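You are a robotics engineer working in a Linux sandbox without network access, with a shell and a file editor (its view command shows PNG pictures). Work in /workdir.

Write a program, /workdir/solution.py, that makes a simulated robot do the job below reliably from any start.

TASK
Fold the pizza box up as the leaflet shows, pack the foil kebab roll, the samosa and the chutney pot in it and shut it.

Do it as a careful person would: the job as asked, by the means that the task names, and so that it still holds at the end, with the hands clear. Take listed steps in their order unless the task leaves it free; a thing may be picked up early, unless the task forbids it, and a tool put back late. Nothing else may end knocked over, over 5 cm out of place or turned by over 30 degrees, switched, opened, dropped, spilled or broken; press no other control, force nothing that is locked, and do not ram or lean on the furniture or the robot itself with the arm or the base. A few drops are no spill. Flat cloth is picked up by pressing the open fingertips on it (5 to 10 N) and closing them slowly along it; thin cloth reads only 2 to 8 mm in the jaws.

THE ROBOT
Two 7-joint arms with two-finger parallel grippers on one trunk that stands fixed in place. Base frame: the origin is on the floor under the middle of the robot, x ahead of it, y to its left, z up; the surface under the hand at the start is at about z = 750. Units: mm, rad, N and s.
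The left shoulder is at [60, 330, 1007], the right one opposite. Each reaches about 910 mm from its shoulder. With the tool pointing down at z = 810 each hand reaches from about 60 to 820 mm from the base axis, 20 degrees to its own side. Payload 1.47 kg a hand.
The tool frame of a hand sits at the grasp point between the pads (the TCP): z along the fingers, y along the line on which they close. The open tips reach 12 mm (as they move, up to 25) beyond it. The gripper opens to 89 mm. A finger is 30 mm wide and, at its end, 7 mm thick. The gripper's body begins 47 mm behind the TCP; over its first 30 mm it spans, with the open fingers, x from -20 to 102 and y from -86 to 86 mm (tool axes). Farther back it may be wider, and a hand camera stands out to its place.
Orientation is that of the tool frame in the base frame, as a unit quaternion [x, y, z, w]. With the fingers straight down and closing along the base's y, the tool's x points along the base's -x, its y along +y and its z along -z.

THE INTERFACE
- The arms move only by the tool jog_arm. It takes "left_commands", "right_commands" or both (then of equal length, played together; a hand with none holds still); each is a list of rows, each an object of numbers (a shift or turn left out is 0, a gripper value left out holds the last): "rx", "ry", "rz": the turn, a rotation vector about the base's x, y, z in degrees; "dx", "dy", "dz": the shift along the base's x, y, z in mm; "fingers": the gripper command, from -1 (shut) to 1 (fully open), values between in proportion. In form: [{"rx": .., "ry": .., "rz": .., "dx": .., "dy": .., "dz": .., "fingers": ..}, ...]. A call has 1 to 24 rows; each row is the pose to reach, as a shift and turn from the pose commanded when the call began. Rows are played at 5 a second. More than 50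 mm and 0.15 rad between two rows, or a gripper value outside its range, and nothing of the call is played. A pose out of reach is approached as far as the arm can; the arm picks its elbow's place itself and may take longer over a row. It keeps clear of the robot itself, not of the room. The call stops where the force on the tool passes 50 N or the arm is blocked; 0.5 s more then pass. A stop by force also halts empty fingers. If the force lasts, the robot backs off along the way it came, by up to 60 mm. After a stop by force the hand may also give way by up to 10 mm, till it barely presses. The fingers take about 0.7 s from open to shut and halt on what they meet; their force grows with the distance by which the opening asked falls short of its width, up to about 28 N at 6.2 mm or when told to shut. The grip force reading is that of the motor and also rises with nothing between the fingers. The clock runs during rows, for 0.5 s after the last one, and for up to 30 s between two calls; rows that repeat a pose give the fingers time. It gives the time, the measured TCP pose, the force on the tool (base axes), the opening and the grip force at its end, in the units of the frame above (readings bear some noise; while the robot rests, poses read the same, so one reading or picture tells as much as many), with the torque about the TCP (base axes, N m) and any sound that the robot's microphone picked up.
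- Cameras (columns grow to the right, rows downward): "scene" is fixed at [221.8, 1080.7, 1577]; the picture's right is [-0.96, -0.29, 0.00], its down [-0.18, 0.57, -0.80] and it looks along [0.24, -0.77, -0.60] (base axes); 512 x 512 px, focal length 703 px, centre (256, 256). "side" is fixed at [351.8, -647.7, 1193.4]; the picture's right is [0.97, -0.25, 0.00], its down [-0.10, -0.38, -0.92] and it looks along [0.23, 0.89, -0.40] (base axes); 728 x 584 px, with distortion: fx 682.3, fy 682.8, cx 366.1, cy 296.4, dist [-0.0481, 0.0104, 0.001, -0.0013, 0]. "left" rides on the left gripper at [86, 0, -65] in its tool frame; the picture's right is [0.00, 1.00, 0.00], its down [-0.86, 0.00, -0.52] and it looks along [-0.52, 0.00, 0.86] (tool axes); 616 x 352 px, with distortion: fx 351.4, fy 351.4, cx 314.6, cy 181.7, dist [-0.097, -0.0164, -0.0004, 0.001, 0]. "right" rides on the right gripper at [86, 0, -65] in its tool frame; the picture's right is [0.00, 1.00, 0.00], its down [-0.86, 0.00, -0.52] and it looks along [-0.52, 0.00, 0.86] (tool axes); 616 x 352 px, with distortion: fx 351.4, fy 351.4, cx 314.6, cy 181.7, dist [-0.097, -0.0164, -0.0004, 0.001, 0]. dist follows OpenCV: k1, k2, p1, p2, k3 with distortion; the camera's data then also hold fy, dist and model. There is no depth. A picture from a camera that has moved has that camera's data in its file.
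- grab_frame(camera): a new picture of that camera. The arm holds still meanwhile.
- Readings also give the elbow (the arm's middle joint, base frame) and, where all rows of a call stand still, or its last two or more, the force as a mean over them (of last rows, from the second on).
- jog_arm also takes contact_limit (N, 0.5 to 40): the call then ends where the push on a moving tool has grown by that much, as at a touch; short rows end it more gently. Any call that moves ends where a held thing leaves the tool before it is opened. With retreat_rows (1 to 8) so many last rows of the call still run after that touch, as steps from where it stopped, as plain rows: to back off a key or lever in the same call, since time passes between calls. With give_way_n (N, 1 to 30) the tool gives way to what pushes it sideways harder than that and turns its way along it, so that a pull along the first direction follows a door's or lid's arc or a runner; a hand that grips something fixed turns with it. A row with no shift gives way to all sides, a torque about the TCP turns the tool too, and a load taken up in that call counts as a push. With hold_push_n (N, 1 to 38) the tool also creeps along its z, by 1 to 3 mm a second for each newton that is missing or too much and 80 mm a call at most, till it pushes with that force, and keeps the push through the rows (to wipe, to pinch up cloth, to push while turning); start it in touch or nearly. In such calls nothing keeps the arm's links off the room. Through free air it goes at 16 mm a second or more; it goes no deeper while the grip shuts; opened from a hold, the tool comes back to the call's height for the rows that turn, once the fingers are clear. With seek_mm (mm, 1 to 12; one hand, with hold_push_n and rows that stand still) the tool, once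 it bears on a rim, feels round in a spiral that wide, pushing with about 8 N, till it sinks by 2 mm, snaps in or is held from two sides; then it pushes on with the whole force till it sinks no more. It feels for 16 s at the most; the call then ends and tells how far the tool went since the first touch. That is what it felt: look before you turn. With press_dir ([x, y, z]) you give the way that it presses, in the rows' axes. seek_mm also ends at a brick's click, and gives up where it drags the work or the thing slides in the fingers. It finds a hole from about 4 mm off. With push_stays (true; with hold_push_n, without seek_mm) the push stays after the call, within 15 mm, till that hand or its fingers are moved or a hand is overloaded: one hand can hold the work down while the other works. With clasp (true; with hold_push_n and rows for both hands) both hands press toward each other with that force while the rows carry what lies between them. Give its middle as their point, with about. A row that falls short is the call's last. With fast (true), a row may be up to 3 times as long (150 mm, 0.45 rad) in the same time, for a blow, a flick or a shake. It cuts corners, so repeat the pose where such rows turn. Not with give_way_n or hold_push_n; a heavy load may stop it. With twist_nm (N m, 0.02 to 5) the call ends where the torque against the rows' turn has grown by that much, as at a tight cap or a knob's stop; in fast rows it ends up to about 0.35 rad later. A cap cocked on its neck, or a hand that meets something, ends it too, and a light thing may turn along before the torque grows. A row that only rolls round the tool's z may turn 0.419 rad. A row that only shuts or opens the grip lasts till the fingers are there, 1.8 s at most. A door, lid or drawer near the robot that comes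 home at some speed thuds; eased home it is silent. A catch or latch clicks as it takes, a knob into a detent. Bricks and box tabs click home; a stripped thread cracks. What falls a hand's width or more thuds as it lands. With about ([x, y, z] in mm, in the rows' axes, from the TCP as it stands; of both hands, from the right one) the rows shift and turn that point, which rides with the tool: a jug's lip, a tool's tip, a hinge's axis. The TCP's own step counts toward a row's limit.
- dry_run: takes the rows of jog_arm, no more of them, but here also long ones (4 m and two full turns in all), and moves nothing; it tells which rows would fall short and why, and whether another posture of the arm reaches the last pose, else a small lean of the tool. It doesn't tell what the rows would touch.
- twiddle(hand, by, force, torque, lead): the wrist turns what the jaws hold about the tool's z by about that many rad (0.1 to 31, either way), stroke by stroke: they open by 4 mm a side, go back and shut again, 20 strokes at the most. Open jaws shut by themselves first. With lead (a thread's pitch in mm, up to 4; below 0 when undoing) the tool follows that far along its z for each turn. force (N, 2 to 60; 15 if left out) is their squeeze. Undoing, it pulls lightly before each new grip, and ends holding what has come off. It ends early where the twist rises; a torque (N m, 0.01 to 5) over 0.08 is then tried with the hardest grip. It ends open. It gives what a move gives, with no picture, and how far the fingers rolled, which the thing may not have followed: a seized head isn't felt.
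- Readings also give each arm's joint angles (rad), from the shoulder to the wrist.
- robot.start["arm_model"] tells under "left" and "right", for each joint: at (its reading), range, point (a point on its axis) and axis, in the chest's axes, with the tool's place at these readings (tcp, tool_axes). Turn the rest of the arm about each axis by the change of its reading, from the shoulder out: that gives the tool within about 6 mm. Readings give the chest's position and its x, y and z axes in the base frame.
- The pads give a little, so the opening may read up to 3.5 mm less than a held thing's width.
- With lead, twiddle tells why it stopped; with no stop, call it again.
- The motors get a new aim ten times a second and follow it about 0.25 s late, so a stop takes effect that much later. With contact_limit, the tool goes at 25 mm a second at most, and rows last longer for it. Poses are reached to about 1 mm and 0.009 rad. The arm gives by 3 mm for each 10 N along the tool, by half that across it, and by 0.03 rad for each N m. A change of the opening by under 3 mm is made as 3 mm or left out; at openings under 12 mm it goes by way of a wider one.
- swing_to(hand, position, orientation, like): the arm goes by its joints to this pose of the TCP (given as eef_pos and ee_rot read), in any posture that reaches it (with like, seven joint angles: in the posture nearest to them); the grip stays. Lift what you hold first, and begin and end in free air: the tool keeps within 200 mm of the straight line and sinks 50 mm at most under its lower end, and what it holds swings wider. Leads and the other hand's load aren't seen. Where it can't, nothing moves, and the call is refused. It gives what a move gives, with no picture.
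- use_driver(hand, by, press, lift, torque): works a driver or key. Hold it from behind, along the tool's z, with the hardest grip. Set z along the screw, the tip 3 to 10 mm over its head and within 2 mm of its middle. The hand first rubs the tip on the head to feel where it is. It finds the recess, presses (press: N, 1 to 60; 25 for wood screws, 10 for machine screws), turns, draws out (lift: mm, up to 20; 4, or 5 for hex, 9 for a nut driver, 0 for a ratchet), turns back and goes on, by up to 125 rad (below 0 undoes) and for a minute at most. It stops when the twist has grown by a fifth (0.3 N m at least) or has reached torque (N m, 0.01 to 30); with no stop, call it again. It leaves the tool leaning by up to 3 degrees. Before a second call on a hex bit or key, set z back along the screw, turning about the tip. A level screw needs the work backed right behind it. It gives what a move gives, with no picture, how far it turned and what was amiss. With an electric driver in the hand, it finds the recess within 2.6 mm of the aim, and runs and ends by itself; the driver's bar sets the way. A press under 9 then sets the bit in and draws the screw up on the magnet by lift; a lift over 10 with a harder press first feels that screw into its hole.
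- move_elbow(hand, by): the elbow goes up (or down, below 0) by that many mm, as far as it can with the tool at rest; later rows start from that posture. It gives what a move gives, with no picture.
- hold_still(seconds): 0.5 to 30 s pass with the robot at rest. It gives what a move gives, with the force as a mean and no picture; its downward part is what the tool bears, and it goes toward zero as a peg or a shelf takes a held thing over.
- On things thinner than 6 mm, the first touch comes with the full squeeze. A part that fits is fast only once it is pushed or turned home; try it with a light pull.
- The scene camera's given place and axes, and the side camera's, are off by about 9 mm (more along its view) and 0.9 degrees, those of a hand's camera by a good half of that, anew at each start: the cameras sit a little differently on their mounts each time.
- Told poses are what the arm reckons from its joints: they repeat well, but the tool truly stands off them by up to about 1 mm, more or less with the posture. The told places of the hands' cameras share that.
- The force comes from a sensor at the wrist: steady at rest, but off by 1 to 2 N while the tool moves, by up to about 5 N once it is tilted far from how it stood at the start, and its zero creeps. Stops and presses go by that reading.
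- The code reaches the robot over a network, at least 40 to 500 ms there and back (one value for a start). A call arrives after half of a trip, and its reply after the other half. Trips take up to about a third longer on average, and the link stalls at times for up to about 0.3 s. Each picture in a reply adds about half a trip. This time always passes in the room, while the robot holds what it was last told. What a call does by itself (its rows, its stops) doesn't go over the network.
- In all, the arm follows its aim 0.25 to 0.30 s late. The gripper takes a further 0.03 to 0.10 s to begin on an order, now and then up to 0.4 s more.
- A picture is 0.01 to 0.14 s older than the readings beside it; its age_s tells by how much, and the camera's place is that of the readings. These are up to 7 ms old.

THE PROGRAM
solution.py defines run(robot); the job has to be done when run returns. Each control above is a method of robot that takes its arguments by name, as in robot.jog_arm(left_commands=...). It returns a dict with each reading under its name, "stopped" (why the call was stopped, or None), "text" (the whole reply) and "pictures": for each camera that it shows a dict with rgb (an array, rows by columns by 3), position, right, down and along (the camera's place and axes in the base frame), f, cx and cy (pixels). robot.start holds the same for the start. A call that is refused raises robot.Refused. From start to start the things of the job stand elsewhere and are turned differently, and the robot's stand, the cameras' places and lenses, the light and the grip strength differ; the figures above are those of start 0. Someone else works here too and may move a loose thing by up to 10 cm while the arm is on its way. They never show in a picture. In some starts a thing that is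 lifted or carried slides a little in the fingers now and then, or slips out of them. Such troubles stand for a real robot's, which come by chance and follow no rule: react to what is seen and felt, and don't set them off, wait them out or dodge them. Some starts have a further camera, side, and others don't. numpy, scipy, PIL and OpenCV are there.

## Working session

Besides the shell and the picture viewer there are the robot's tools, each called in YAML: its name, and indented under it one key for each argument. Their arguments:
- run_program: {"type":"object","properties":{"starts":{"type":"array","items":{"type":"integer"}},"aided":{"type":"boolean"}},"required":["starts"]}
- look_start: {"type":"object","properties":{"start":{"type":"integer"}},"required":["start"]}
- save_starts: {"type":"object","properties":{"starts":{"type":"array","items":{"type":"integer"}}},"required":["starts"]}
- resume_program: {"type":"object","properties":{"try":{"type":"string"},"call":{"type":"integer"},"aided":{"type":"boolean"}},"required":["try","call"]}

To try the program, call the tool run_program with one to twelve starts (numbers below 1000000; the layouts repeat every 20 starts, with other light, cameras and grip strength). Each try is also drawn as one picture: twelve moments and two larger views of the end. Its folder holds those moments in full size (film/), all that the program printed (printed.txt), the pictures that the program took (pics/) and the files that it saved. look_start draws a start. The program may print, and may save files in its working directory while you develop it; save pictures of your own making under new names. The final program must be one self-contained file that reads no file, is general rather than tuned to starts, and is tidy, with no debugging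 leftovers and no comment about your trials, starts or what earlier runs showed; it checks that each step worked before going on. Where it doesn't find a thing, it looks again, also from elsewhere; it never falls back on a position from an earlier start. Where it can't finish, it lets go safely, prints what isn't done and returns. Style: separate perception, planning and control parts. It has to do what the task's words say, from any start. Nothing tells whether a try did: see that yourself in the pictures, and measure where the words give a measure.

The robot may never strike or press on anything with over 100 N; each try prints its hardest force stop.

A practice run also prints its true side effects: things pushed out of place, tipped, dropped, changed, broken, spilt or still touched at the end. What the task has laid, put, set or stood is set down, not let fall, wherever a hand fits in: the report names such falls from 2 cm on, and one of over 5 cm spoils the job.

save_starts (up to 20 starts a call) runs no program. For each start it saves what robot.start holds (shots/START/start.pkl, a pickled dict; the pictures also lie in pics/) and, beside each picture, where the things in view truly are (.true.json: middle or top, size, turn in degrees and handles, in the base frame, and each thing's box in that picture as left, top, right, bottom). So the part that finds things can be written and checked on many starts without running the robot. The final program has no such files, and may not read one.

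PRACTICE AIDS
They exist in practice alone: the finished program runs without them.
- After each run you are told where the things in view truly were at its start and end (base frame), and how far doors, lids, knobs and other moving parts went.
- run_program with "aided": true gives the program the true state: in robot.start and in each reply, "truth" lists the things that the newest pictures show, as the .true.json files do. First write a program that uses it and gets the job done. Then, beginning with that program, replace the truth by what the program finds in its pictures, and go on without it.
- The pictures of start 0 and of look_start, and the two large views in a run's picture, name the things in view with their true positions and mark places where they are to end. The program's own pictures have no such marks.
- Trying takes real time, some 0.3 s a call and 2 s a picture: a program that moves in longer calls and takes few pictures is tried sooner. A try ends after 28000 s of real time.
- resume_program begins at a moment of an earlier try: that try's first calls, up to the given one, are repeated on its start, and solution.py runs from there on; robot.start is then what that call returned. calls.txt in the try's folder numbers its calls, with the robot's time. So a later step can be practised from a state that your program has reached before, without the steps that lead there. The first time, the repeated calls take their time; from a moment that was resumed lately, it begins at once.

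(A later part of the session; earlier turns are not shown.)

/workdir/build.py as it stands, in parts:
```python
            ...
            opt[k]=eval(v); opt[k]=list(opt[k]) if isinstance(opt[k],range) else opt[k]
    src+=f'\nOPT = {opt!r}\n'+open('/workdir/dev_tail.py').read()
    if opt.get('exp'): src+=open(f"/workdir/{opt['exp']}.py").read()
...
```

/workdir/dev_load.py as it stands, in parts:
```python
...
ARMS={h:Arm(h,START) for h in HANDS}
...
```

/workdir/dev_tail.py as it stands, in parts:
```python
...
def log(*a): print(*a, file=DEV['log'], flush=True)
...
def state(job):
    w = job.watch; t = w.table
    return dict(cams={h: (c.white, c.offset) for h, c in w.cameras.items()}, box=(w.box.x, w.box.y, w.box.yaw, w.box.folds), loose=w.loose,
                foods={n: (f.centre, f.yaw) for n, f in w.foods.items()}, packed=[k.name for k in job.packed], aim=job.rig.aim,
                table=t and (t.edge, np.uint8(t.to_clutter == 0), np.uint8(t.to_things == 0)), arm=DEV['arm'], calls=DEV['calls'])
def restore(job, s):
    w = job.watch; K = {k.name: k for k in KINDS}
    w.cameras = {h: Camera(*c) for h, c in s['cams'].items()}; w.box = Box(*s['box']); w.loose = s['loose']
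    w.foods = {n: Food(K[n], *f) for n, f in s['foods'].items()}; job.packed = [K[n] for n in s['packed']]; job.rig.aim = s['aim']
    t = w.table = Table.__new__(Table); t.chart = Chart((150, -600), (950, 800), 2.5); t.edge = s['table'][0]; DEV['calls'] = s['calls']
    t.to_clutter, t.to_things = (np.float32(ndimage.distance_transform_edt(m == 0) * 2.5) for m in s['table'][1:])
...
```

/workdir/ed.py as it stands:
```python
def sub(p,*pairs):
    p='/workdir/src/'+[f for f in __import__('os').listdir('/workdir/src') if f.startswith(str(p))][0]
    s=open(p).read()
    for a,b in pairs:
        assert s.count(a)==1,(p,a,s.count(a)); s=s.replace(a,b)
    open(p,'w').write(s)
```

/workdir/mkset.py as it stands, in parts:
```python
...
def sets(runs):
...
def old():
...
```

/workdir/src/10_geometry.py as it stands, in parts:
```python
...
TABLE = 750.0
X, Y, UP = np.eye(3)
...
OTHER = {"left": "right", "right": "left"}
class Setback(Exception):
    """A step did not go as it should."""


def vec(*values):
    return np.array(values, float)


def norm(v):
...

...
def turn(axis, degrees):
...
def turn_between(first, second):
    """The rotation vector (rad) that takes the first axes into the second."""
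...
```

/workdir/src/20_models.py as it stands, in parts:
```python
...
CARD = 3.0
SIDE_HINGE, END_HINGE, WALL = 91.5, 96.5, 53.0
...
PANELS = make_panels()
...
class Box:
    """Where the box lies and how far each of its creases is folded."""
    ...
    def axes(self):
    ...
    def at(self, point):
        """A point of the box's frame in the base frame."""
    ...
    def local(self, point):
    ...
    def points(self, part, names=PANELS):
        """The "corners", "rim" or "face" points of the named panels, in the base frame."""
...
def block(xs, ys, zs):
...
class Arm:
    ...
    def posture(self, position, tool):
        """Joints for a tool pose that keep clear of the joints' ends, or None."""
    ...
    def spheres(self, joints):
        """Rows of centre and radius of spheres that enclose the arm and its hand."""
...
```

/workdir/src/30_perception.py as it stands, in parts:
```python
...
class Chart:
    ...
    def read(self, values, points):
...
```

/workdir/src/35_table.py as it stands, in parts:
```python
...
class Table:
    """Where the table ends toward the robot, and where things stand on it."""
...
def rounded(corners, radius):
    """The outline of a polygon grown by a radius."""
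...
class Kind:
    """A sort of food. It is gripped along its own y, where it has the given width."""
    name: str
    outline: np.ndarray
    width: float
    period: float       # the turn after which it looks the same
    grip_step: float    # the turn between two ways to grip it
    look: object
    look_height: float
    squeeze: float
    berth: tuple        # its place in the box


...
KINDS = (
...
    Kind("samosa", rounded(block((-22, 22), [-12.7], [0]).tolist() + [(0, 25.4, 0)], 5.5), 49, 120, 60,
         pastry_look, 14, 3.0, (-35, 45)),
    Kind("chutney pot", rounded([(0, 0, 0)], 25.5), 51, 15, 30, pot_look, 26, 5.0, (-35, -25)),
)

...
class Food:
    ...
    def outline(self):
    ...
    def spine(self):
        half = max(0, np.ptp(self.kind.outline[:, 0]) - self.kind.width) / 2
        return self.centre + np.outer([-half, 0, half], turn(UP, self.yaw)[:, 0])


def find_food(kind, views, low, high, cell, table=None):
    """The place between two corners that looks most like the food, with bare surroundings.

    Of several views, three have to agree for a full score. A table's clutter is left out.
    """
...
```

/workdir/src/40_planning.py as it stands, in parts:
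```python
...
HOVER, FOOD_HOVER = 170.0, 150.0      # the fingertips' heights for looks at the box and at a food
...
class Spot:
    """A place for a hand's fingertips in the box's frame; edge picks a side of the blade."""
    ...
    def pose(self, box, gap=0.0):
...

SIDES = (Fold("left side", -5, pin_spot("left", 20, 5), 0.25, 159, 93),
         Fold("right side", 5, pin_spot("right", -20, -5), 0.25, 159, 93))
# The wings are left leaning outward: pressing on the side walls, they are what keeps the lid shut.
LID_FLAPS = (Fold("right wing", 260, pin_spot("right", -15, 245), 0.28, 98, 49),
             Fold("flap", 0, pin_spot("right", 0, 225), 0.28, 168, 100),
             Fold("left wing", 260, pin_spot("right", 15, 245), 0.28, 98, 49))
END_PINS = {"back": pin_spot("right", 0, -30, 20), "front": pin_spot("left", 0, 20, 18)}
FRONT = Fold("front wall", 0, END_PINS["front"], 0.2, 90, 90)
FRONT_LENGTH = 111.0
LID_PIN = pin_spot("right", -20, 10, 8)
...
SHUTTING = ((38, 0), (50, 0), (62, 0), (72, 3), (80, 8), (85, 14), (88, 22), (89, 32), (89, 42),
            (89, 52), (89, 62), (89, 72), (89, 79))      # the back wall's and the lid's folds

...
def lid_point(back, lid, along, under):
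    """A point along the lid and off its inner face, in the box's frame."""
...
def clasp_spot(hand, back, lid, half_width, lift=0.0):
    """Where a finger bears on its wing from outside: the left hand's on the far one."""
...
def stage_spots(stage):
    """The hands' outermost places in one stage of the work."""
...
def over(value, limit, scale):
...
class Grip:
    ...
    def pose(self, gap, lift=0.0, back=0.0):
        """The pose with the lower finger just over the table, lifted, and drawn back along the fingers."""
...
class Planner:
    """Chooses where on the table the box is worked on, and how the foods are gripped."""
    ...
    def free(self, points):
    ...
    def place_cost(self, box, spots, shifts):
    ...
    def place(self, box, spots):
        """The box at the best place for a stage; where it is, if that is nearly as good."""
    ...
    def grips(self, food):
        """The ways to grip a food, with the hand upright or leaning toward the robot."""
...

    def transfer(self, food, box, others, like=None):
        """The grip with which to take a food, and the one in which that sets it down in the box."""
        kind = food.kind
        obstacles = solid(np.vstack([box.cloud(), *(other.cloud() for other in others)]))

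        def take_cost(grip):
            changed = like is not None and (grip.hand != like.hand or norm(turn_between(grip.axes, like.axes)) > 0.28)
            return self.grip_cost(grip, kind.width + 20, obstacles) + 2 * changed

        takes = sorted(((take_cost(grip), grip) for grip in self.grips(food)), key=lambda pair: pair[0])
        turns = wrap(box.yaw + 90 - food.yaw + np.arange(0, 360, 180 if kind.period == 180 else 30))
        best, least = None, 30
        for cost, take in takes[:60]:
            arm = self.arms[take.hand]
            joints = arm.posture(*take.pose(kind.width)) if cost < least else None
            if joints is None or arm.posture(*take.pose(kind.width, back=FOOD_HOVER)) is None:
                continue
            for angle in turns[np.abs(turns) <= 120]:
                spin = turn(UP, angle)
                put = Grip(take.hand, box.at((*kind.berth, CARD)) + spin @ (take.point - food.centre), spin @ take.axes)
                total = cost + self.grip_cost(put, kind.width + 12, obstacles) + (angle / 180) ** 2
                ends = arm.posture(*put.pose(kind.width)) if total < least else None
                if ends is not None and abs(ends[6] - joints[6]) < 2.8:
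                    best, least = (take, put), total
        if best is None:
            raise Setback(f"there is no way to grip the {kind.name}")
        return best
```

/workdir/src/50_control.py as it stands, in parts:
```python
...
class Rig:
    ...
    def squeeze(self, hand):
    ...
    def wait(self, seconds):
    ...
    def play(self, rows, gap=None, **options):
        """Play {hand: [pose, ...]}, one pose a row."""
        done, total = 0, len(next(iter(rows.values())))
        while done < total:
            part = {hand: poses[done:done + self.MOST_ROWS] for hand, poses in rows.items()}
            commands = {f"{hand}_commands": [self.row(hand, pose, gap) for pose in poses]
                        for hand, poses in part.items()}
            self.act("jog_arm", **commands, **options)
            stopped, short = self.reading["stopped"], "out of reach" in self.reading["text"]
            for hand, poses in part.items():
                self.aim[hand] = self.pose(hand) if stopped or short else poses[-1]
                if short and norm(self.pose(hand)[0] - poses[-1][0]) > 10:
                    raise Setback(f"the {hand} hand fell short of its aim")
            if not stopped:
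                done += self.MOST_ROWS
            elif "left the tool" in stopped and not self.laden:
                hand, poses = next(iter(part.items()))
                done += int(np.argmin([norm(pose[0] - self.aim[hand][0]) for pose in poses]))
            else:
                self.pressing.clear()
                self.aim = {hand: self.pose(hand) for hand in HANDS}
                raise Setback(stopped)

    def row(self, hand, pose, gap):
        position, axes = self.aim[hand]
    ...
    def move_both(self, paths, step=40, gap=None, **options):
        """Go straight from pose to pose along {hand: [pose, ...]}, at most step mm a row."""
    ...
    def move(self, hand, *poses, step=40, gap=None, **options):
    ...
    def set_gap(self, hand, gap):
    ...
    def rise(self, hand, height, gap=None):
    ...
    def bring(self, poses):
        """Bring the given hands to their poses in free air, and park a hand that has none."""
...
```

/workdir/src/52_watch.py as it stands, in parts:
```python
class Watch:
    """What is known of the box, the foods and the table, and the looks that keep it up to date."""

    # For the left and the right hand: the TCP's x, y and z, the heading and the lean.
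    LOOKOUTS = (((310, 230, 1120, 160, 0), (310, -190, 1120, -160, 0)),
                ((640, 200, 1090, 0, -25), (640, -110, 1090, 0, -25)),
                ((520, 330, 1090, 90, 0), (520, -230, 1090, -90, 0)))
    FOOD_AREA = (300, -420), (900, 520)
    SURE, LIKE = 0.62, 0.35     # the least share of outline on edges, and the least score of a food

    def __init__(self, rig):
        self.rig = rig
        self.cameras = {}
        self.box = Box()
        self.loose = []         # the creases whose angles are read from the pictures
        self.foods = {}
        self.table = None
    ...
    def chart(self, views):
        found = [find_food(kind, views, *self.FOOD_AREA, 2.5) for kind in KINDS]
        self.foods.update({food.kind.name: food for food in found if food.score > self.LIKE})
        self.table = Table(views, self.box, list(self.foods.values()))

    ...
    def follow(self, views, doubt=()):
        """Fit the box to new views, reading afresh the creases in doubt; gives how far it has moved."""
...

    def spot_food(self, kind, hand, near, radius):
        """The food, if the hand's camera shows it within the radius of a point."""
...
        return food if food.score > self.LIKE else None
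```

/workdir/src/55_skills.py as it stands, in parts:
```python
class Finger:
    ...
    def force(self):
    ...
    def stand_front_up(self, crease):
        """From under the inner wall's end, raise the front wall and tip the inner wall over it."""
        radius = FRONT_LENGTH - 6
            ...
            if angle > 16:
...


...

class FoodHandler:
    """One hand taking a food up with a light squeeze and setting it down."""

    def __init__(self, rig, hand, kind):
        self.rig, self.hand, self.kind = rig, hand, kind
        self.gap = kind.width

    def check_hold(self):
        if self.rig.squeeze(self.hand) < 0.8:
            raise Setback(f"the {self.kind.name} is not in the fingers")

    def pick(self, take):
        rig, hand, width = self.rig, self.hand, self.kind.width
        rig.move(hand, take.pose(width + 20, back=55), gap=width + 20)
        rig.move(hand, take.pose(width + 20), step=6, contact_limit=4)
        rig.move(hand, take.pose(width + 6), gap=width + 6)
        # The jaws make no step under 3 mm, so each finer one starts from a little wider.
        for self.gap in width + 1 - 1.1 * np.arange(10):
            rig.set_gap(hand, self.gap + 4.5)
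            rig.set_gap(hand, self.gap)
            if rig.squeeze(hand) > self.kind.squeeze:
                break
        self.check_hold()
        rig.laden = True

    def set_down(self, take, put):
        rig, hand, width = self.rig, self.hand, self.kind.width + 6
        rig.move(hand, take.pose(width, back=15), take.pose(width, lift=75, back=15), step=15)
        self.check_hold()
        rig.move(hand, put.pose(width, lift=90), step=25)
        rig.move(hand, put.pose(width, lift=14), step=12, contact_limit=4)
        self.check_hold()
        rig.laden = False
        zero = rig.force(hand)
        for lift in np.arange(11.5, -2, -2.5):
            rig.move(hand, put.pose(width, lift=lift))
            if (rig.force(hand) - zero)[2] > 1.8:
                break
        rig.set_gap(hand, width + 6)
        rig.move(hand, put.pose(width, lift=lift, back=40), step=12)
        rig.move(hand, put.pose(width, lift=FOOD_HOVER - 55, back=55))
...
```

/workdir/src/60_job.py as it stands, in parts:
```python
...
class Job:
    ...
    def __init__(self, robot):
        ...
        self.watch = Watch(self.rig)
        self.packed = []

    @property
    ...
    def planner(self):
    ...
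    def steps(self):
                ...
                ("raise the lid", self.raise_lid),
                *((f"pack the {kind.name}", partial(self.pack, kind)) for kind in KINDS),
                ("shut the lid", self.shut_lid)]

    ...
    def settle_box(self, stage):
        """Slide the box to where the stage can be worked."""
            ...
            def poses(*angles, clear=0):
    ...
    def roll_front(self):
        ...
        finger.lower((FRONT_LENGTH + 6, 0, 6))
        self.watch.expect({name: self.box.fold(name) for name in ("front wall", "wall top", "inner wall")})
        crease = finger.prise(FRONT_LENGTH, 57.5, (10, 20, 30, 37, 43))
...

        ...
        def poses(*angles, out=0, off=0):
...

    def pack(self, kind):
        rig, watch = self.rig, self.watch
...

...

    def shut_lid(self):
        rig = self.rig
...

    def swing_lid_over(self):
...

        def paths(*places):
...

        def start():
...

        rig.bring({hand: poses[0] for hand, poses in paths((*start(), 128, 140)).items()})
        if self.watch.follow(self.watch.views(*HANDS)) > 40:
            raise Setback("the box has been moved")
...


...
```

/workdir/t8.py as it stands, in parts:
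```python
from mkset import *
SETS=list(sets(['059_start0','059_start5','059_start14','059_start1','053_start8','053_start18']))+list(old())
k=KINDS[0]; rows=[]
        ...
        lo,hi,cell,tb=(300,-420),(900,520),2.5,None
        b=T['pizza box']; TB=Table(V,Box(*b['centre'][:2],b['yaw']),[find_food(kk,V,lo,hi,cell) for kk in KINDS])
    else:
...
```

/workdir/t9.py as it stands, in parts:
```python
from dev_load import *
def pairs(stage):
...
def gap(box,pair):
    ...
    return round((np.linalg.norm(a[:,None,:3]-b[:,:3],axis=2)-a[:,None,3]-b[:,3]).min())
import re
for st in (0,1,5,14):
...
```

```bash
cd /workdir && python3 - <<'EOF'
from ed import sub
sub('40',('for folds in ((26, 0, 128), (89, 20, 86), (89, 79, 105))]','for folds in ((26, 0, 128, 70), (89, 20, 86), (89, 79, 105))]'))
EOF
cat > t10.py <<'EOF'
from mkset import *
exec(open('t9.py').read().split('import re')[0].replace('from dev_load import *',''))
SETS=[x for x in list(sets(['059_start0','059_start5','059_start14','059_start1','053_start8','053_start18']))+list(old()) if x[1]=='survey']
tray={n:90 for n in PANELS if n.endswith(('side','ear','front wall','wall top','inner wall'))}
F={'tray':{'left side':90},'lid':tray,'shut':{**tray,'back wall':26,'flap':100,'left wing':48,'right wing':48}}
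for r,i,V,T,s in SETS:
    b=T['pizza box']; box=Box(*b['centre'][:2],b['yaw'])
    tb=Table(V,box,[find_food(kk,V,(300,-420),(900,520),2.5) for kk in KINDS]); P=Planner(ARMS,tb); out=[]
    for st in F:
        box=P.place(replace(box,folds=F[st]),stage_spots(st)); g=[gap(box,p) for p in pairs(st)]
        out.append(f"{st} {box.x:.0f},{box.y:.0f},{box.yaw:.0f} c={P.place_cost(box,stage_spots(st),np.zeros((1,3)))[0]:.1f} {g if st=='shut' else min(g)}")
    print(r,tb.edge,*out,sep=' | ')
EOF
python3 t10.py
```

```text
059_start0 | 347.5 | tray 464,140,0 c=0.9 -30 | lid 488,28,0 c=1.0 -28 | shut 456,12,0 c=0.5 [30, 46, 76, 126]
059_start5 | 397.5 | tray 514,76,4 c=2.8 -30 | lid 514,20,8 c=0.3 -28 | shut 514,76,8 c=1.2 [23, 46, 68, 114]
059_start14 | 300.0 | tray 416,44,8 c=0.2 -30 | lid 416,-116,8 c=0.9 -28 | shut 416,-36,8 c=0.2 [58, 81, 95, 133]
059_start1 | 255.0 | tray 411,92,8 c=5.7 -30 | lid 451,-52,20 c=7.7 -28 | shut 371,-36,8 c=0.2 [34, 59, 95, 133]
053_start8 | 347.5 | tray 456,140,0 c=0.3 -30 | lid 456,-60,0 c=0.3 -28 | shut 456,12,0 c=0.5 [30, 46, 76, 126]
053_start18 | 400.0 | tray 508,84,0 c=0.5 -30 | lid 508,4,0 c=0.4 -28 | shut 532,116,20 c=1.3 [54, 69, 91, 133]
052_start2 | 350.0 | tray 458,140,0 c=0.1 -30 | lid 458,-60,0 c=0.4 -28 | shut 466,12,8 c=0.5 [53, 68, 95, 133]
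052_start7 | 350.0 | tray 458,124,0 c=0.0 -30 | lid 474,-28,0 c=0.4 -28 | shut 466,12,8 c=0.5 [53, 68, 95, 133]
052_start9 | 400.0 | tray 508,100,0 c=0.7 -30 | lid 508,4,0 c=0.4 -28 | shut 532,116,20 c=1.3 [54, 69, 91, 133]
052_start11 | 250.0 | tray 438,188,8 c=8.4 -30 | lid 462,12,0 c=7.2 -28 | shut 382,20,20 c=0.9 [10, 23, 95, 133]
```

```bash
cd /workdir && python3 - <<'EOF'
from ed import sub
sub('10',('''    """A step did not go as it should."""
''','''    """A step did not go as it should."""


class Slip(Setback):
    """What a hand carries has shifted in its fingers, or left them."""
'''))
sub('35',('''    squeeze: float
    berth: tuple        # its place in the box
''','''    grip: float         # the opening at which the jaws hold it
    squeeze: float      # the least force that they should feel then
    berth: tuple        # its place in the box
'''),
('''    Kind("foil kebab roll", rounded(block((-44, 44), (-9, 9), [0]), 9), 36, 180, 180, foil_look, 27, 3.0, (38, 20)),
    Kind("samosa", rounded(block((-22, 22), [-12.7], [0]).tolist() + [(0, 25.4, 0)], 5.5), 49, 120, 60,
         pastry_look, 14, 3.0, (-35, 45)),
    Kind("chutney pot", rounded([(0, 0, 0)], 25.5), 51, 15, 30, pot_look, 26, 5.0, (-35, -25)),
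''','''    Kind("foil kebab roll", rounded(block((-44, 44), (-9, 9), [0]), 9), width=36, period=180, grip_step=180,
         look=foil_look, look_height=27, grip=30, squeeze=2.7, berth=(38, 20)),
    Kind("samosa", rounded([(-22, -12.7, 0), (22, -12.7, 0), (0, 25.4, 0)], 5.5), width=49, period=120, grip_step=60,
         look=pastry_look, look_height=14, grip=46, squeeze=2.0, berth=(-35, 45)),
    Kind("chutney pot", rounded([(0, 0, 0)], 25.5), width=51, period=15, grip_step=30,
         look=pot_look, look_height=26, grip=49, squeeze=4.0, berth=(-35, -25)),
'''),
('''        return self.centre + np.outer([-half, 0, half], turn(UP, self.yaw)[:, 0])
''','''        return self.centre + np.outer([-half, 0, half], turn(UP, self.yaw)[:, 0])

    def lies_in(self, box):
        """Whether it is inside the box, and leaves the lid's wings and flap room to enter."""
        x, y, _ = box.local(self.outline()).T
        return np.abs(x).max() < 81 and -70 < y.min() and y.max() < 92
'''))
sub('40',('''    def transfer(self, food, box, others, like=None):''','''    def berth(self, kind, box, others):
        """The food's own place in the box, or the nearest one that the others leave free."""
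        shifts = block(np.arange(-80, 81, 5), np.arange(-80, 81, 5), [0])
        places = [Food(kind, box.at(vec(*kind.berth, CARD) + shift), box.yaw + 90) for shift in shifts]
        taken = cKDTree(np.vstack([box.points("rim", ["base"])["base"], *(other.cloud() for other in others)])[:, :2])

        def cost(place):
            room = taken.query(place.spine()[:, :2])[0].min() - kind.width / 2
            return over(-room, -14, 4) + norm(box.local(place.centre)[:2] - kind.berth) / 25

        return min((place for place in places if place.lies_in(box)), key=cost).centre

    def carriage(self, take, put, box):
        """The points over which a food is carried round the raised lid, and how high."""
        cloud = box.cloud()

        def height(way):
            path = np.vstack([np.linspace(a, b, 16) for a, b in zip(way, way[1:])])
            return cloud[cKDTree(path[:, :2]).query(cloud[:, :2])[0] < 60, 2].max() - TABLE + 18

        beside = [box.at((x, box.local(put.point)[1], 0)) for x in (-185, 185)]
        ways = [(take.point, via, put.point) for via in ((take.point + put.point) / 2, *beside)]
        way = min(ways, key=lambda way: height(way) + 0.05 * (norm(way[1] - way[0]) + norm(way[2] - way[1])))
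        return [replace(take, point=way[0]), replace(take, point=way[1]), put], max(height(way), WALL + 21)

    def transfer(self, food, box, others, like=None):'''),
('''        best, least = None, 30
''','''        berth = self.berth(kind, box, others)
        best, least = None, 30
'''),
('box.at((*kind.berth, CARD)) + spin','berth + spin'))
sub('50',('''                raise Setback(stopped)

    def row''','''                raise (Slip if "left the tool" in stopped else Setback)(stopped)

    def row'''))
sub('52',('SURE, LIKE = 0.62, 0.35','SURE, LIKE = 0.62, 0.3'),
('''        self.table = Table(views, self.box, list(self.foods.values()))''',
'''        self.table = Table(views, self.box, [food for food in self.foods.values() if not food.lies_in(self.box)])'''),
('''    def spot_food(self, kind, hand, near, radius):
        """The food, if the hand's camera shows it within the radius of a point."""
        food = find_food(kind, self.views(hand), near[:2] - radius, near[:2] + radius, 1.5, self.table)
        return food if food.score > self.LIKE else None
''','''    def spot_food(self, kind, views, near, radius):
        """The food, if the views show it within the radius of a point."""
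        food = find_food(kind, views, near[:2] - radius, near[:2] + radius, 1.5, self.table)
        if food.score < self.LIKE:
            return None
        self.foods[kind.name] = food
        return food
'''))
s=open('src/55_skills.py').read()
s=s[:s.index('class FoodHandler')]+'''class FoodHandler:
    """One hand taking a food up with a light squeeze, carrying it and setting it down."""

    STEP = 3.1      # the jaws make none under 3 mm

    def __init__(self, rig, hand, kind):
        self.rig, self.hand, self.kind = rig, hand, kind
        self.gap = kind.grip + 3 * self.STEP

    def tighten(self, share=1.0):
        """Close step by step until the jaws feel this share of the food's squeeze."""
        while self.rig.squeeze(self.hand) < share * self.kind.squeeze:
            if self.gap < self.kind.grip - 1.5 * self.STEP:
                self.rig.laden = False
                raise Setback(f"the {self.kind.name} is not in the fingers")
            self.gap -= self.STEP
            self.rig.set_gap(self.hand, self.gap)

    def pick(self, take):
        rig, hand, wide = self.rig, self.hand, self.kind.width + 20
        rig.move(hand, take.pose(wide, back=55), gap=wide)
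        rig.move(hand, take.pose(wide), step=6, contact_limit=4)
        rig.move(hand, take.pose(self.kind.grip), gap=self.gap)
        self.tighten()
        rig.laden = True
        self.carry(take, 12, back=3, step=6)

    def carry(self, grip, lift, back=0.0, **options):
        """Move with the food, taking a firmer hold wherever it shifts in the fingers."""
        for _ in range(5):
            try:
                self.rig.move(self.hand, grip.pose(self.kind.grip, lift, back), **options)
                return self.tighten(0.75)
            except Slip:
                self.rig.wait(0.5)
                self.tighten()
        raise Setback(f"the {self.kind.name} keeps slipping")

    def carry_along(self, grips, height):
        """Carry the food over the places of these grips."""
        for grip in grips:
            back = 0 if grip is grips[-1] else 15
            self.carry(grip, height + back * grip.axes[2, 2], back, step=25)

    def set_down(self, put):
        """Lower the food until it bears, let go and draw the hand out."""
        rig, hand = self.rig, self.hand
        self.carry(put, 16, step=12, contact_limit=4)
        zero = rig.force(hand)
        rig.laden = False
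        for lift in np.arange(13.5, -2, -2.5):
            rig.move(hand, put.pose(self.kind.grip, lift))
            if (rig.force(hand) - zero)[2] > 1.8:
                break
        rig.set_gap(hand, self.kind.width + 12)
        rig.move(hand, put.pose(self.kind.grip, lift, back=40), step=12)
        rig.move(hand, put.pose(self.kind.grip, FOOD_HOVER - 55, back=55))
'''
open('src/55_skills.py','w').write(s)
s=open('src/60_job.py').read()
a,b=s.index('    def pack(self, kind):'),s.index('    def shut_lid(self):')
s=s[:a]+'''    def pack(self, kinds):
        """Put those of the foods into the box that are not in it yet, and see that they all lie there."""
        watch = self.watch
        for kind in kinds:
            if kind.name not in watch.foods:
                raise Setback(f"the {kind.name} was not found")
            if not watch.foods[kind.name].lies_in(self.box):
                if len(kinds) == 1:
                    self.settle_box("shut")
                self.transfer(kind)
        lookout = Spot("left", (0, 15, HOVER), -90)
        self.rig.bring({lookout.hand: lookout.pose(self.box)})
        views = watch.views(lookout.hand)
        watch.follow(views)
        for kind in kinds:
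            food = watch.spot_food(kind, views, self.box.origin, 75)
            if food is None or not food.lies_in(self.box):
                raise Setback(f"the {kind.name} does not lie in the box")

    def transfer(self, kind):
        """Carry a food into the box; if anything is in the way, put it back."""
        take, put = self.close_in(kind)
        way, height = self.planner.carriage(take, put, self.box)
        handler = FoodHandler(self.rig, take.hand, kind)
        try:
            handler.pick(take)
            handler.carry_along(way, height)
            if self.watch.follow(self.watch.views(OTHER[take.hand])) > 12:
                raise Setback("the box has been moved")
            handler.set_down(put)
        except Setback:
            if self.rig.laden:
                self.rig.rise(take.hand, put.pose(kind.grip, height)[0][2])
                handler.carry_along([take], height)
                handler.set_down(take)
            raise

    def close_in(self, kind):
        """Bring an open hand over a food, looking from afar and then from near, and plan its transfer."""
        rig, watch = self.rig, self.watch
        others = [food for food in watch.foods.values() if food.kind is not kind]
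        gap = kind.width + 20
        take, put = self.planner.transfer(watch.foods[kind.name], self.box, others)
        low = False
        for _ in range(8):
            if low:
                rig.move(take.hand, take.pose(gap, back=55), gap=gap)
            else:
                rig.bring({take.hand: take.pose(gap, lift=FOOD_HOVER - 55, back=55)})
            food = watch.spot_food(kind, watch.views(take.hand), take.point, 25 if low else 125)
            if food is None and not low:
                break
            if food is None:
                low = False
                continue
            before = take
            take, put = self.planner.transfer(food, self.box, others, like=take)
            steady = take.hand == before.hand and norm(turn_between(take.axes, before.axes)) < 0.3
            if low and steady and norm(take.point - before.point) < 8:
                return take, put
            low = steady and norm(take.point - before.point) < 40
        raise Setback(f"the {kind.name} was lost from sight")

'''+s[b:]
open('src/60_job.py','w').write(s)
sub('60',('''        self.packed = []
''',''),
('partial(self.pack, kind)) for kind in KINDS)','partial(self.pack, KINDS[:i + 1])) for i, kind in enumerate(KINDS))'),
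('''        rig.bring({hand: poses[0] for hand, poses in paths((*start(), 128, 140)).items()})
''','''        # The right hand slips in from the front, under the left arm.
        hover = paths((*start(), 128, 70))
        rig.bring({"left": hover["left"][0], "right": clasp_spot("right", *SHUTTING[-1], 128, 100).pose(self.box)})
        rig.move_both(hover)
'''))
s=open('dev_tail.py').read()
s=s.replace(" packed=[k.name for k in job.packed],","").replace(" job.packed = [K[n] for n in s['packed']];","")
open('dev_tail.py','w').write(s)
EOF
python3 build.py resume=059_start0:foil 'steps=range(10,14)' tries=2
```

```text
pack the foil kebab roll call 437
1928 lines
```

resume_program:
  try: "059_start0"
  call: 437
  aided: true

```text
start 0: the program ran to its end; ended at 1208 s after 183 calls; force stops 1, the hardest at 50 N; side effects: none; picture: runs/060_start0/film.png
truly, at the start (base frame, mm): pizza box middle [503.0, 51.0, 751.0], turned 15.0 degrees; foil kebab roll middle [725.0, 146.0, 764.0], turned -95.0 degrees; pizza box inside top [503.0, 52.0, 753.0], turned 15.0 degrees; samosa middle [682.0, 258.0, 764.0], turned 103.0 degrees; chutney pot middle [718.0, -86.0, 764.0], turned -30.0 degrees; toothpick holder middle [429.0, -161.0, 764.0], turned -46.0 degrees; holder cap middle [405.0, -184.0, 764.0], turned -49.0 degrees; pizza box left front ear middle [421.0, -98.0, 751.0], turned to -0.0 degrees (shut 90.0, open 0.0); pizza box inner wall middle [551.0, -126.0, 751.0], turned to -0.0 degrees (shut 90.0, open 0.0); pizza box wall top middle [543.0, -97.0, 751.0], turned to -0.0 degrees (shut 90.0, open 0.0); pizza box front wall middle [535.0, -68.0, 751.0], turned to -0.0 degrees (shut 90.0, open 0.0); curry plate middle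 [446.0, -317.0, 764.0], turned -50.0 degrees; peach saucer middle [595.0, -195.0, 761.0], turned -90.0 degrees; jug lid middle [632.0, -402.0, 970.0], turned 28.0 degrees; pizza box left side middle [389.0, 20.0, 751.0], turned to 0.0 degrees (shut 90.0, open 0.0); pizza box left lid wing middle [336.0, 259.0, 751.0], turned to 0.0 degrees (shut 90.0, open 0.0)
truly, at the end (base frame, mm): pizza box middle [491.0, -24.0, 751.0], turned 16.0 degrees; foil kebab roll middle [519.0, 3.0, 767.0], turned -74.0 degrees; pizza box inside top [491.0, -23.0, 753.0], turned 16.0 degrees; samosa middle [445.0, 7.0, 767.0], turned -135.0 degrees; chutney pot middle [460.0, -57.0, 767.0], turned -72.0 degrees; pizza box lid flap middle [425.0, 203.0, 930.0], turned to 100.0 degrees (shut 90.0, open 0.0); pizza box left lid wing middle [342.0, 130.0, 860.0], turned to 52.9 degrees (shut 90.0, open 0.0); pizza box lid middle [435.0, 168.0, 847.0], turned to 25.8 degrees (shut 90.0, open 0.0); pizza box right lid wing middle [534.0, 186.0, 860.0], turned to 52.2 degrees (shut 90.0, open 0.0); holder cap middle [405.0, -185.0, 764.0], turned 118.0 degrees; jug lid middle [632.0, -402.0, 970.0], turned 28.0 degrees; curry plate middle [446.0, -317.0, 764.0], turned -50.0 degrees; toothpick holder middle [435.0, -169.0, 764.0], turned 118.0 degrees; pizza box left front ear middle [457.0, -132.0, 778.0], turned to 89.6 degrees (shut 90.0, open 0.0); pizza box wall top middle [517.0, -114.0, 804.0], turned to 92.7 degrees (shut 90.0, open 0.0); pizza box left side middle [403.0, -50.0, 778.0], turned to 89.5 degrees (shut 90.0, open 0.0)
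truly, parts that move: pizza box left front ear turns from 90 (shut) to 0 (open) degrees: -0 at the start, -76 to 152.8 on the way, 89.6 at the end; pizza box inner wall turns from 90 (shut) to 0 (open) degrees: -0 at the start, -0 to 108.8 on the way, 86.5 at the end; pizza box wall top turns from 90 (shut) to 0 (open) degrees: -0 at the start, -0 to 97 on the way, 92.7 at the end; pizza box front wall turns from 90 (shut) to 0 (open) degrees: -0 at the start, -0.2 to 90.6 on the way, 89.5 at the end; pizza box left side turns from 90 (shut) to 0 (open) degrees: 0 at the start, 0 to 160.3 on the way, 89.5 at the end; pizza box left lid wing turns from 90 (shut) to 0 (open) degrees: 0 at the start, 0 to 92.6 on the way, 52.9 at the end; pizza box left back ear turns from 90 (shut) to 0 (open) degrees: 0 at the start, -76 to 152.7 on the way, 86.7 at the end; pizza box lid turns from 90 (shut) to 0 (open) degrees: 0 at the start, -1.2 to 62.9 on the way, 25.8 at the end
Setback in the step 'shut the lid': a wing slipped from the fingers
Setback in the step 'shut the lid': a wing slipped from the fingers
Not done: shut the lid
```

```bash
cd /workdir && cat > lg.sh <<'EOF'
#!/bin/bash
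# lg.sh run 'from' 'to' [width]
sed -n "/$2/,/$3/p" runs/$1/log.txt | sed -E 's/ (ls|rs|lfe|rfe|lbe|rbe)=(8[3-9]|9[0-2])//g; s/ fw=(89|90|91) wt=9[0-9] iw=8[0-9]//; s/, 75[0-2].0\]/]/; s/\.0([],\ ])/\1/g; s/ jog_//; s/  +/ /g; s/; the commanded pose.*//' | cut -c1-${4:-200}
EOF
chmod +x lg.sh; ./lg.sh 060_start0 'STEP pack the foil' 'DONE pack the foil' 130| tail -32;  ./lg.sh 060_start0 'STEP shut' 'SETBACK'
```

```text
FIT 1 q=0.93 err -0.2 -1.4 -0 rlw=52/49.8 lf=98/100.2 llw=48/45.9 bw=27/27.5 l=-1/-0.8
 # 451 904.9 swin l [710.8 149.8 931. ] F[ 0.6 -0.7 0. ] g0.0/22.4 [[455, 14] 0 bw=28 l=-1 lf=100 llw=46 rlw=50]
FOOD 2 foil kebab roll s=0.69 [722. 149.] 83 ([725, 146, 764], -95, 0)
 # 453 907.2 l [712.6 151.6 834.8] F[ 1. -0.4 0.4] g56.4/0 [[455, 14] 0 bw=28 l=-1 lf=100 llw=46 rlw=50]
FOOD 3 foil kebab roll s=0.68 [726. 148.5] 86 ([725, 146, 764], -95, 0)
 # 455 909.3 l [715.5 148.6 834.9] F[ 0.5 -0.6 -0.1] g56.4/0.1 [[455, 14] 0 bw=28 l=-1 lf=100 llw=46 rlw=50]
 # 456 912.3 l [723.7 149.1 779.8] F[ 0.5 -0.4 -0.1] g56.4/0 [[455, 14] 0 bw=28 l=-1 lf=100 llw=46 rlw=50]
 # 457 913.9 l [723.5 148.7 780.9] F[ 0.4 -0.4 -0.3] g39.3/0.1 [[455, 14] 0 bw=28 l=-1 lf=100 llw=46 rlw=50]
 # 458 915.5 l [723.4 148.7 781.3] F[ 0.3 -0.4 0.1] g34.5/1 [[455, 14] 0 bw=28 l=-1 lf=100 llw=46 rlw=50]
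 # 459 916.7 l [723.2 148.9 781.5] F[ 0.5 -0.3 0.6] g31.5/2.8 [[455, 14] 0 bw=28 l=-1 lf=100 llw=46 rlw=50]
 # 460 918.2 l [722.6 148.8 795.8] F[ 0.5 -0.5 -1.3] g31.5/2.7 [[455, 14] 0 bw=28 l=-1 lf=100 llw=46 rlw=50]
 # 461 919.7 l [720.7 148.9 854.5] F[ 0.5 -0.3 -1.2] g31.5/2.9 [[455, 14] 0 bw=28 l=-1 lf=100 llw=46 rlw=50]
 # 462 921.7 l [604. 90.8 856.3] F[ 0.4 -0.3 -0.9] g31.5/2.8 [[455, 14] 0 bw=28 l=-1 lf=100 llw=46 rlw=50]
 # 463 923.9 l [490. 32.9 858.3] F[ 0.6 -0.4 -0.8] g31.5/2.6 [[455, 14] 0 bw=28 l=-1 lf=100 llw=46 rlw=50]
FIT 4 q=0.98 err 0.3 -0.5 0.1 rlw=52/49.8 lf=98/100.2 llw=48/45.9 bw=27/27.5 l=-1/-0.9
 # 465 928.6 l [490. 32.7 800.6] F[ 0.7 -0.4 -0.9] g31.5/2.7 [[455, 14] 0 bw=28 l=-1 lf=100 llw=46 rlw=50]
 # 466 929.7 l [490.2 32.8 798.3] F[ 0.6 -0.5 -0.9] g31.5/3.3 [[455, 14] 0 bw=28 l=-1 lf=100 llw=46 rlw=50]
 # 467 931.5 l [490.1 32.7 794.5] F[ 0.7 -0.2 -0.8] g31.5/2.9 [[455, 14] 0 bw=28 l=-1 lf=100 llw=46 rlw=50]
 # 468 932.6 l [490.3 32.7 792.2] F[ 0.6 -0.3 -0.9] g31.5/3.1 [[455, 14] 0 bw=28 l=-1 lf=100 llw=46 rlw=50]
 # 469 933.7 l [490.3 32.6 790. ] F[ 0.6 -0.4 -1. ] g31.5/2.7 [[455, 14] 0 bw=28 l=-1 lf=100 llw=46 rlw=50]
 # 470 934.7 l [490.1 33. 787. ] F[ 0.5 -0.4 -0.9] g31.5/3 [[455, 14] 0 bw=28 l=-1 lf=100 llw=46 rlw=50]
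 # 471 935.8 l [490.2 33. 784.9] F[ 0.4 -0.4 -0.9] g31.5/2.8 [[455, 14] 0 bw=28 l=-1 lf=100 llw=46 rlw=50]
 # 472 936.9 l [490.5 32.6 783.5] F[ 0.4 -0.3 1.6] g31.5/2.6 [[455, 14] 0 bw=28 l=-1 lf=100 llw=46 rlw=50]
 # 473 938.1 l [490.1 33. 782.4] F[ 0.4 -0.3 -0.1] g48.3/0 [[455, 14] 0 bw=28 l=-1 lf=100 llw=46 rlw=50]
 # 474 940 l [484.5 32.8 821.9] F[ 0.6 -0.3 -0.3] g48.3/0.1 [[455, 14] 0 bw=28 l=-1 lf=100 llw=46 rlw=50]
 # 475 941.5 l [481.6 32.2 933.4] F[ 0.8 -0.2 -0.5] g48.3/0.1 [[455, 14] 0 bw=28 l=-1 lf=100 llw=46 rlw=50]
 # 476 942.5 l [482.7 32.4 940.5] F[ 0.5 -0.2 -0.2] g48.3/0 [[455, 14] 0 bw=28 l=-1 lf=100 llw=46 rlw=50]
 # 477 944 l [482.2 32.1 940.2] F[ 0.6 -0.3 -0.3] g0.0/19.9 r [ 330.5 -270.2 1080.4] F[0.4 0.4 0.3] g0.0/20.1 [[455, 14] 0 bw=28 l
 # 478 948.6 swin l [455. 28.3 944. ] F[ 0.3 -0.4 -0.4] g0.0/20.6 [[455, 14] 0 bw=28 l=-1 lf=100 llw=46 rlw=50]
FIT 5 q=0.95 err -0.4 -0.9 -0.2 rlw=52/49.8 lf=98/100.2 llw=48/45.9 bw=27/27.5 l=-1/-0.9
FOOD 5 foil kebab roll s=0.58 [488.1 27.1] 90 ([493, 30, 767], -90, 0)
DONE pack the foil kebab roll [[455, 14] 0 bw=28 l=-1 lf=100 llw=46 rlw=50]
STEP shut the lid call 547 cpu 8
 # 548 1064 swin l [ 330. 330.2 1079.4] F[ 0.2 -0.4 -0.3] g0.0/22.4 [[455, 14] 0 bw=28 l=-1 lf=100 llw=46 rlw=50]
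 # 549 1066.8 swin l [603. 275.9 940.3] F[ 0.1 -0.4 -0.2] g0.0/22.6 [[455, 14] 0 bw=28 l=-1 lf=100 llw=46 rlw=50]
 # 550 1071.8 swin r [306.3 -29.1 938.1] F[0.9 0.7 0.4] g0.0/22.7 [[455, 14] 0 bw=28 l=-1 lf=100 llw=46 rlw=50]
 # 551 1074.4 l [602.8 275.9 940.1] F[ 0.1 -0.4 -0.6] g0.0/22.6 r [308.5 276.1 940.7] F[1. 0.8 1. ] g0.0/22.7 [[455, 14] 0 bw=28 l=-1 lf=100 llw=46 rlw=50]
FIT 16 q=0.75 err -0.2 -0.9 0.1 rlw=51/49.8 lf=97/100.2 llw=49/45.9 bw=28/27.5 l=-1/-0.9
 # 554 1080.1 l [601.5 275.4 873.2] F[ 0.2 -0.4 -0.4] g0.0/22.9 r [307. 273.5 874.3] F[0.8 0.9 0.3] g0.0/22.8 [[455, 14] 0 bw=28 l=-1 lf=100 llw=46 rlw=50]
 # 555 1081.7 l [573.8 275.1 873.1] F[ 2.1 -0.5 -1. ] g0.0/22.6 r [334.4 274.4 874.2] F[-1.7 0.8 1.3] g0.0/22.8 [[455, 14] 0 bw=25 l=-1 lf=100 llw=66 rlw=72]
 # 556 1083.3 l [561.2 276. 873.5] F[ 6. 0.3 -0.5] g0.0/21.7 r [346.3 274.5 874.4] F[-4.7 -0.4 1.5] g0.0/22.1 [[455, 14] 0 bw=25 l=-1 lf=100 llw=87 rlw=94]
 # 557 1084.8 l [560.9 253.6 902.9] F[ 4.6 -0.3 -0.4] g0.0/22.4 r [346.9 252.4 902.7] F[-4.3 1.1 0.1] g0.0/22.3 [[455, 13] 0 bw=35 l=-1 lf=100 llw=88 rlw=94]
 # 558 1086.3 l [560.2 223.5 929.6] F[ 5.1 -0.2 -0.4] g0.0/21.6 r [346.5 221.6 929.1] F[-3.9 0.5 -0.8] g0.0/21.6 [[455, 13] 0 bw=46 l=1 lf=100 llw=90 rlw=94]
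 # 559 1087.8 l [561.2 188.4 949.3] F[ 4.8 -0.3 -0.3] g0.0/21.9 r [347.5 186.5 948.8] F[-3.7 0.8 -1.2] g0.0/22.2 [[455, 11] 0 bw=56 l=2 lf=100 llw=91 rlw=92]
 # 560 1089.3 l [561. 149. 961.8] F[ 5. 0. -0.4] g0.0/22.5 r [347.6 147.4 961.4] F[-4.4 0.7 -0.5] g0.0/22 [[455, 11] 0 bw=66 l=5 lf=100 llw=91 rlw=92]
 # 561 1090.8 l [561.5 110.3 964.2] F[ 4.7 0.2 -0.3] g0.0/22.1 r [348.1 108.5 963.9] F[-4.1 0.8 -0.2] g0.0/22 [[456, -23] 1 bw=67 l=5 lf=100 llw=91 rlw=93]
 # 562 1092.2 l [561.6 79.3 962.5] F[ 4.7 -0.1 1.8] g0.0/22.4 r [348.3 78.2 962.7] F[-5. 1.6 3.1] g0.0/21.4 [[456, -24] 0 bw=70 l=13 lf=100 llw=92 rlw=92]
 # 563 1093.5 l [562. 51.1 953. ] F[ 4.2 -0.6 1.5] g0.0/22 r [348.8 50.1 953.2] F[-4.4 0.9 2.8] g0.0/21.8 [[456, -24] 0 bw=72 l=22 lf=100 llw=92 rlw=92]
 # 564 1094.7 l [561.8 26.6 938.4] F[ 3.9 -1.1 1. ] g0.0/22.1 r [348.8 25.7 938.6] F[-3.9 1.4 1.6] g0.0/22.1 [[456, -24] 0 bw=68 l=39 lf=100 llw=92 rlw=93]
 # 565 1096 l [561.7 8.2 922. ] F[ 4.4 -0.9 1. ] g0.0/21.7 r [348.9 6.4 922.1] F[-3.5 1.2 0.9] g0.0/21.9 [[456, -24] 0 bw=65 l=54 lf=100 llw=92 rlw=93]
 # 566 1097.2 l [561.9 -5.4 902.5] F[4. 0. 1.2] g0.0/22.2 r [349.1 -7.7 903. ] F[-3.4 2.1 1.7] g0.0/21.9 [[456, -26] 1 rbe=93 bw=65 l=58 lf=100 llw=91 rlw=92]
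 # 567 1098.7 l [560. -18.5 879.8] F[ 1.1 -0.4 -0.4] g0.0/22.6 r [350. -20. 880.1] F[0.5 0.3 0.5] g0.0/22.5 [[456, -27] 1 bw=65 l=57 lf=100 llw=85 rlw=86]
SETBACK a wing slipped from the fingers line [1914, 1794, 1837] ['logged', 'shut_lid', 'swing_lid_over']
```

```bash
cd /workdir && ./lg.sh 059_start0 'STEP raise' 'DONE raise' 190; for s in 1 5 14; do ./lg.sh 059_start$s 'STEP raise' 'DONE raise' 190 | grep "hold"; done
```

```text
STEP raise the lid call 414 cpu 17
 # 415 821.4 r [477.3 232.2 939.9] F[0.2 0.5 0.1] g0.0/20 [[469, -14] 0 lf=100 llw=46 rlw=49]
 # 416 824.6 swin l [ 330.4 329.8 1080. ] F[ 0.3 -0.4 -0.2] g0.0/23 [[469, -14] 0 lf=100 llw=46 rlw=49]
 # 417 827.4 swin r [ 330.2 -270.1 1079.9] F[0.2 0. 0. ] g0.0/20.3 [[469, -14] 0 lf=100 llw=46 rlw=49]
 # 418 832.5 swin l [572.7 277.8 938.6] F[-0.1 -0.2 -0.3] g0.0/22.8 [[469, -14] 0 lf=100 llw=46 rlw=49]
 # 419 834.8 swin r [449.8 7.3 945.9] F[0.4 0.3 0. ] g0.0/20.3 [[469, -14] 0 lf=100 llw=46 rlw=49]
FIT 52 q=0.93 err -1.2 -1.6 -0.1 rlw=50/48.8 lf=99/100.2 llw=47/46.0
 # 421 837.2 r [447.1 6. 872. ] F[0.3 0.4 0.1] g0.0/20.2 [[469, -14] 0 lf=100 llw=46 rlw=49]
 # 422 841.7 r [447.5 5.7 782.2] F[ 0.2 -0.1 0. ] g0.0/19.8 [[469, -14] 0 lf=100 llw=46 rlw=49]
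 # 423 844.6 r [446.2 4.1 778.8] F[ 0.1 0.5 20.3] g0.0/22 [[469, -14] 0 lf=100 llw=46 rlw=49]
FIT 53 q=0.99 err -1.3 -1.6 -0.1 rlw=50/48.8 lf=99/100.2 llw=47/46.0
 # 425 846.8 l [568.8 277.2 834.2] F[-0.1 -0.5 -0.3] g55.2/0 (r F[-0.1 0.3 20.3]) [[469, -14] 0 lf=100 llw=46 rlw=49]
 # 426 849.9 l [569.7 243.6 791.4] F[ 0.2 0.3 -0.2] g55.2/0 (r F[-0.2 0.6 20.8]) [[469, -14] 0 lf=100 llw=46 rlw=49]
 # 427 851.8 l [554.7 244.1 792.8] F[ 2.9 -0.5 1.4] g20.7/1.3 (r F[-0.1 0.3 20.5]) [[469, -14] 0 lf=100 llw=46 rlw=80]
 # 428 853.3 l [555. 243.9 793.2] F[ 3.2 -0.7 1.1] g2.7/24.8 (r F[-0.5 0.1 21. ]) [[469, -14] 0 lf=100 llw=46 rlw=91]
 # 429 857.5 l [553.1 83. 918.4] F[ 1.7 1.1 -3.6] g3.3/25.1 (r F[-1.4 1.4 20.2]) [[468, -13] 1 bw=75 l=2 lf=100 llw=46 rlw=91]
 # 430 860.9 hold (r F[-1.7 1.4 21.1]) [[468, -13] 1 bw=75 l=1 lf=100 llw=46 rlw=91]
 # 431 865.3 l [553.4 202.4 869. ] F[0.8 2.8 2.8] g3.3/25.3 (r F[-1.3 0.8 20.8]) [[469, -14] 0 bw=30 l=1 lf=100 llw=46 rlw=90]
 # 432 867.4 l [553.7 202.4 869.2] F[2.6 0. 0.2] g14.4/1.3 (r F[-1.5 0.7 21. ]) [[469, -14] 0 bw=30 l=1 lf=100 llw=46 rlw=82]
 # 433 869.3 l [569.4 202.7 867.1] F[ 0.3 -0.3 -0.1] g54.3/0.1 (r F[-1.5 0.7 20.7]) [[469, -14] 0 bw=28 l=-1 lf=100 llw=46 rlw=50]
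 # 434 871 l [568.7 209.4 922. ] F[ 0.3 -0.4 -0.3] g54.3/0.2 (r F[-1.4 0.9 20.7]) [[469, -14] 0 bw=28 l=-1 lf=100 llw=46 rlw=50]
 # 435 873 r [448.6 6. 805.7] F[ 0.3 0.3 -0.4] g0.0/20 [[469, -14] 0 bw=28 l=-1 lf=100 llw=46 rlw=50]
 # 436 874.5 l [ 568.9 209.3 1030. ] F[ 0.3 -0.3 -0.9] g0.0/21.1 [[469, -14] 0 bw=28 l=-1 lf=100 llw=46 rlw=50]
FIT 54 q=0.94 err -0 0 0.6 rlw=52/49.8 lf=98/100.2 llw=47/46 bw=28/27.7 l=-1/-0.8
FIT 54 q=0.94 err 0.2 0.1 0.6 rlw=52/49.8 lf=98/100.2 llw=48/46 bw=28/27.7 l=-1/-0.8
DONE raise the lid [[469, -14] 0 bw=28 l=-1 lf=100 llw=46 rlw=50]
 # 405 731.4 hold (r F[-1.5 0.9 21. ]) [[460, -52] 5 bw=76 l=1 lf=99 llw=45 rlw=90]
 # 440 813.2 hold (r F[-0.9 1. 19.9]) [[512, 22] 8 bw=75 l=2 lf=99 llw=45 rlw=90]
 # 392 733.5 hold (r F[-2.4 1.6 20.9]) [[415, -116] 9 bw=76 lf=99 llw=47 rlw=91]
```

```bash
cd /workdir && python3 - <<'EOF'
from dev_load import *
for box in (Box(469,-14,0),Box(460,-52,4),Box(512,21,8),Box(415,-116,9)):
    print(box)
    for back,lean in ((0,-38),(0,-48),(76,38),(92,44),(92,54),(92,30)):
        tip=lid_point(back,0,95,20.5); s=Spot('left',tip+86*X,-90,lean); q=ARMS['left'].posture(*s.pose(box))
        qr=ARMS['right'].posture(*LID_PIN.pose(box))
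        if q is None: print(back,lean,None); continue
        a,b=ARMS['left'].spheres(q),ARMS['right'].spheres(qr)
        print(back,lean,q,round((np.linalg.norm(a[:,None,:3]-b[:,:3],axis=2)-a[:,None,3]-b[:,3]).min()))
print(ARMS['left'].limits.T)
EOF
```

```text
Box(x=469, y=-14, yaw=0, folds={})
0 -38 [-0.62  0.53  0.6   2.1   0.57  0.74 -2.1 ] 142
0 -48 [-0.68  0.61  0.6   2.05  0.69  0.84 -2.26] 163
76 38 [ 0.3   0.74  0.6   1.28 -0.81  1.78 -0.64] 1
92 44 [ 0.49  0.97  0.6   0.93 -0.94  2.   -0.65] -11
92 54 [ 0.64  1.18  0.6   0.62 -1.15  2.2  -0.76] -35
92 30 [ 0.32  0.75  0.6   1.23 -0.73  1.7  -0.64] -2
Box(x=460, y=-52, yaw=4, folds={})
0 -38 [-0.55  0.42  0.6   2.24  0.77  0.64 -2.14] 142
0 -48 [-0.62  0.5   0.6   2.21  0.9   0.75 -2.34] 163
76 38 [ 0.39  0.82  0.6   1.14 -0.79  1.87 -0.56] 1
92 44 [ 0.65  1.15  0.6   0.56 -0.99  2.16 -0.68] -11
92 54 None
92 30 [ 0.41  0.83  0.6   1.08 -0.72  1.79 -0.56] -2
Box(x=512, y=21, yaw=8, folds={})
0 -38 [-0.71  0.51  0.6   2.12  0.62  0.7  -2.09] 142
0 -48 [-0.77  0.59  0.6   2.08  0.75  0.81 -2.27] 163
76 38 [ 0.22  0.8   0.6   1.18 -0.82  1.83 -0.63] 1
92 44 [ 0.44  1.06  0.6   0.75 -0.98  2.07 -0.68] -11
92 54 None
92 30 [ 0.24  0.81  0.6   1.13 -0.74  1.75 -0.62] -2
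Box(x=415, y=-116, yaw=9, folds={})
0 -38 [-0.36  0.23  0.6   2.48  1.19  0.52 -2.28] 142
0 -48 [-0.46  0.3   0.6   2.47  1.34  0.66 -2.52] 163
76 38 [ 0.52  0.88  0.6   1.03 -0.71  1.98 -0.4 ] 1
92 44 None
92 54 None
92 30 [ 0.55  0.9   0.6   0.96 -0.66  1.89 -0.4 ] -2
[[-3.05 -2.02 -3.05 -0.05 -3.05 -1.66 -3.05]
 [ 3.05  2.06  3.05  3.16  3.05  3.11  3.05]]
```

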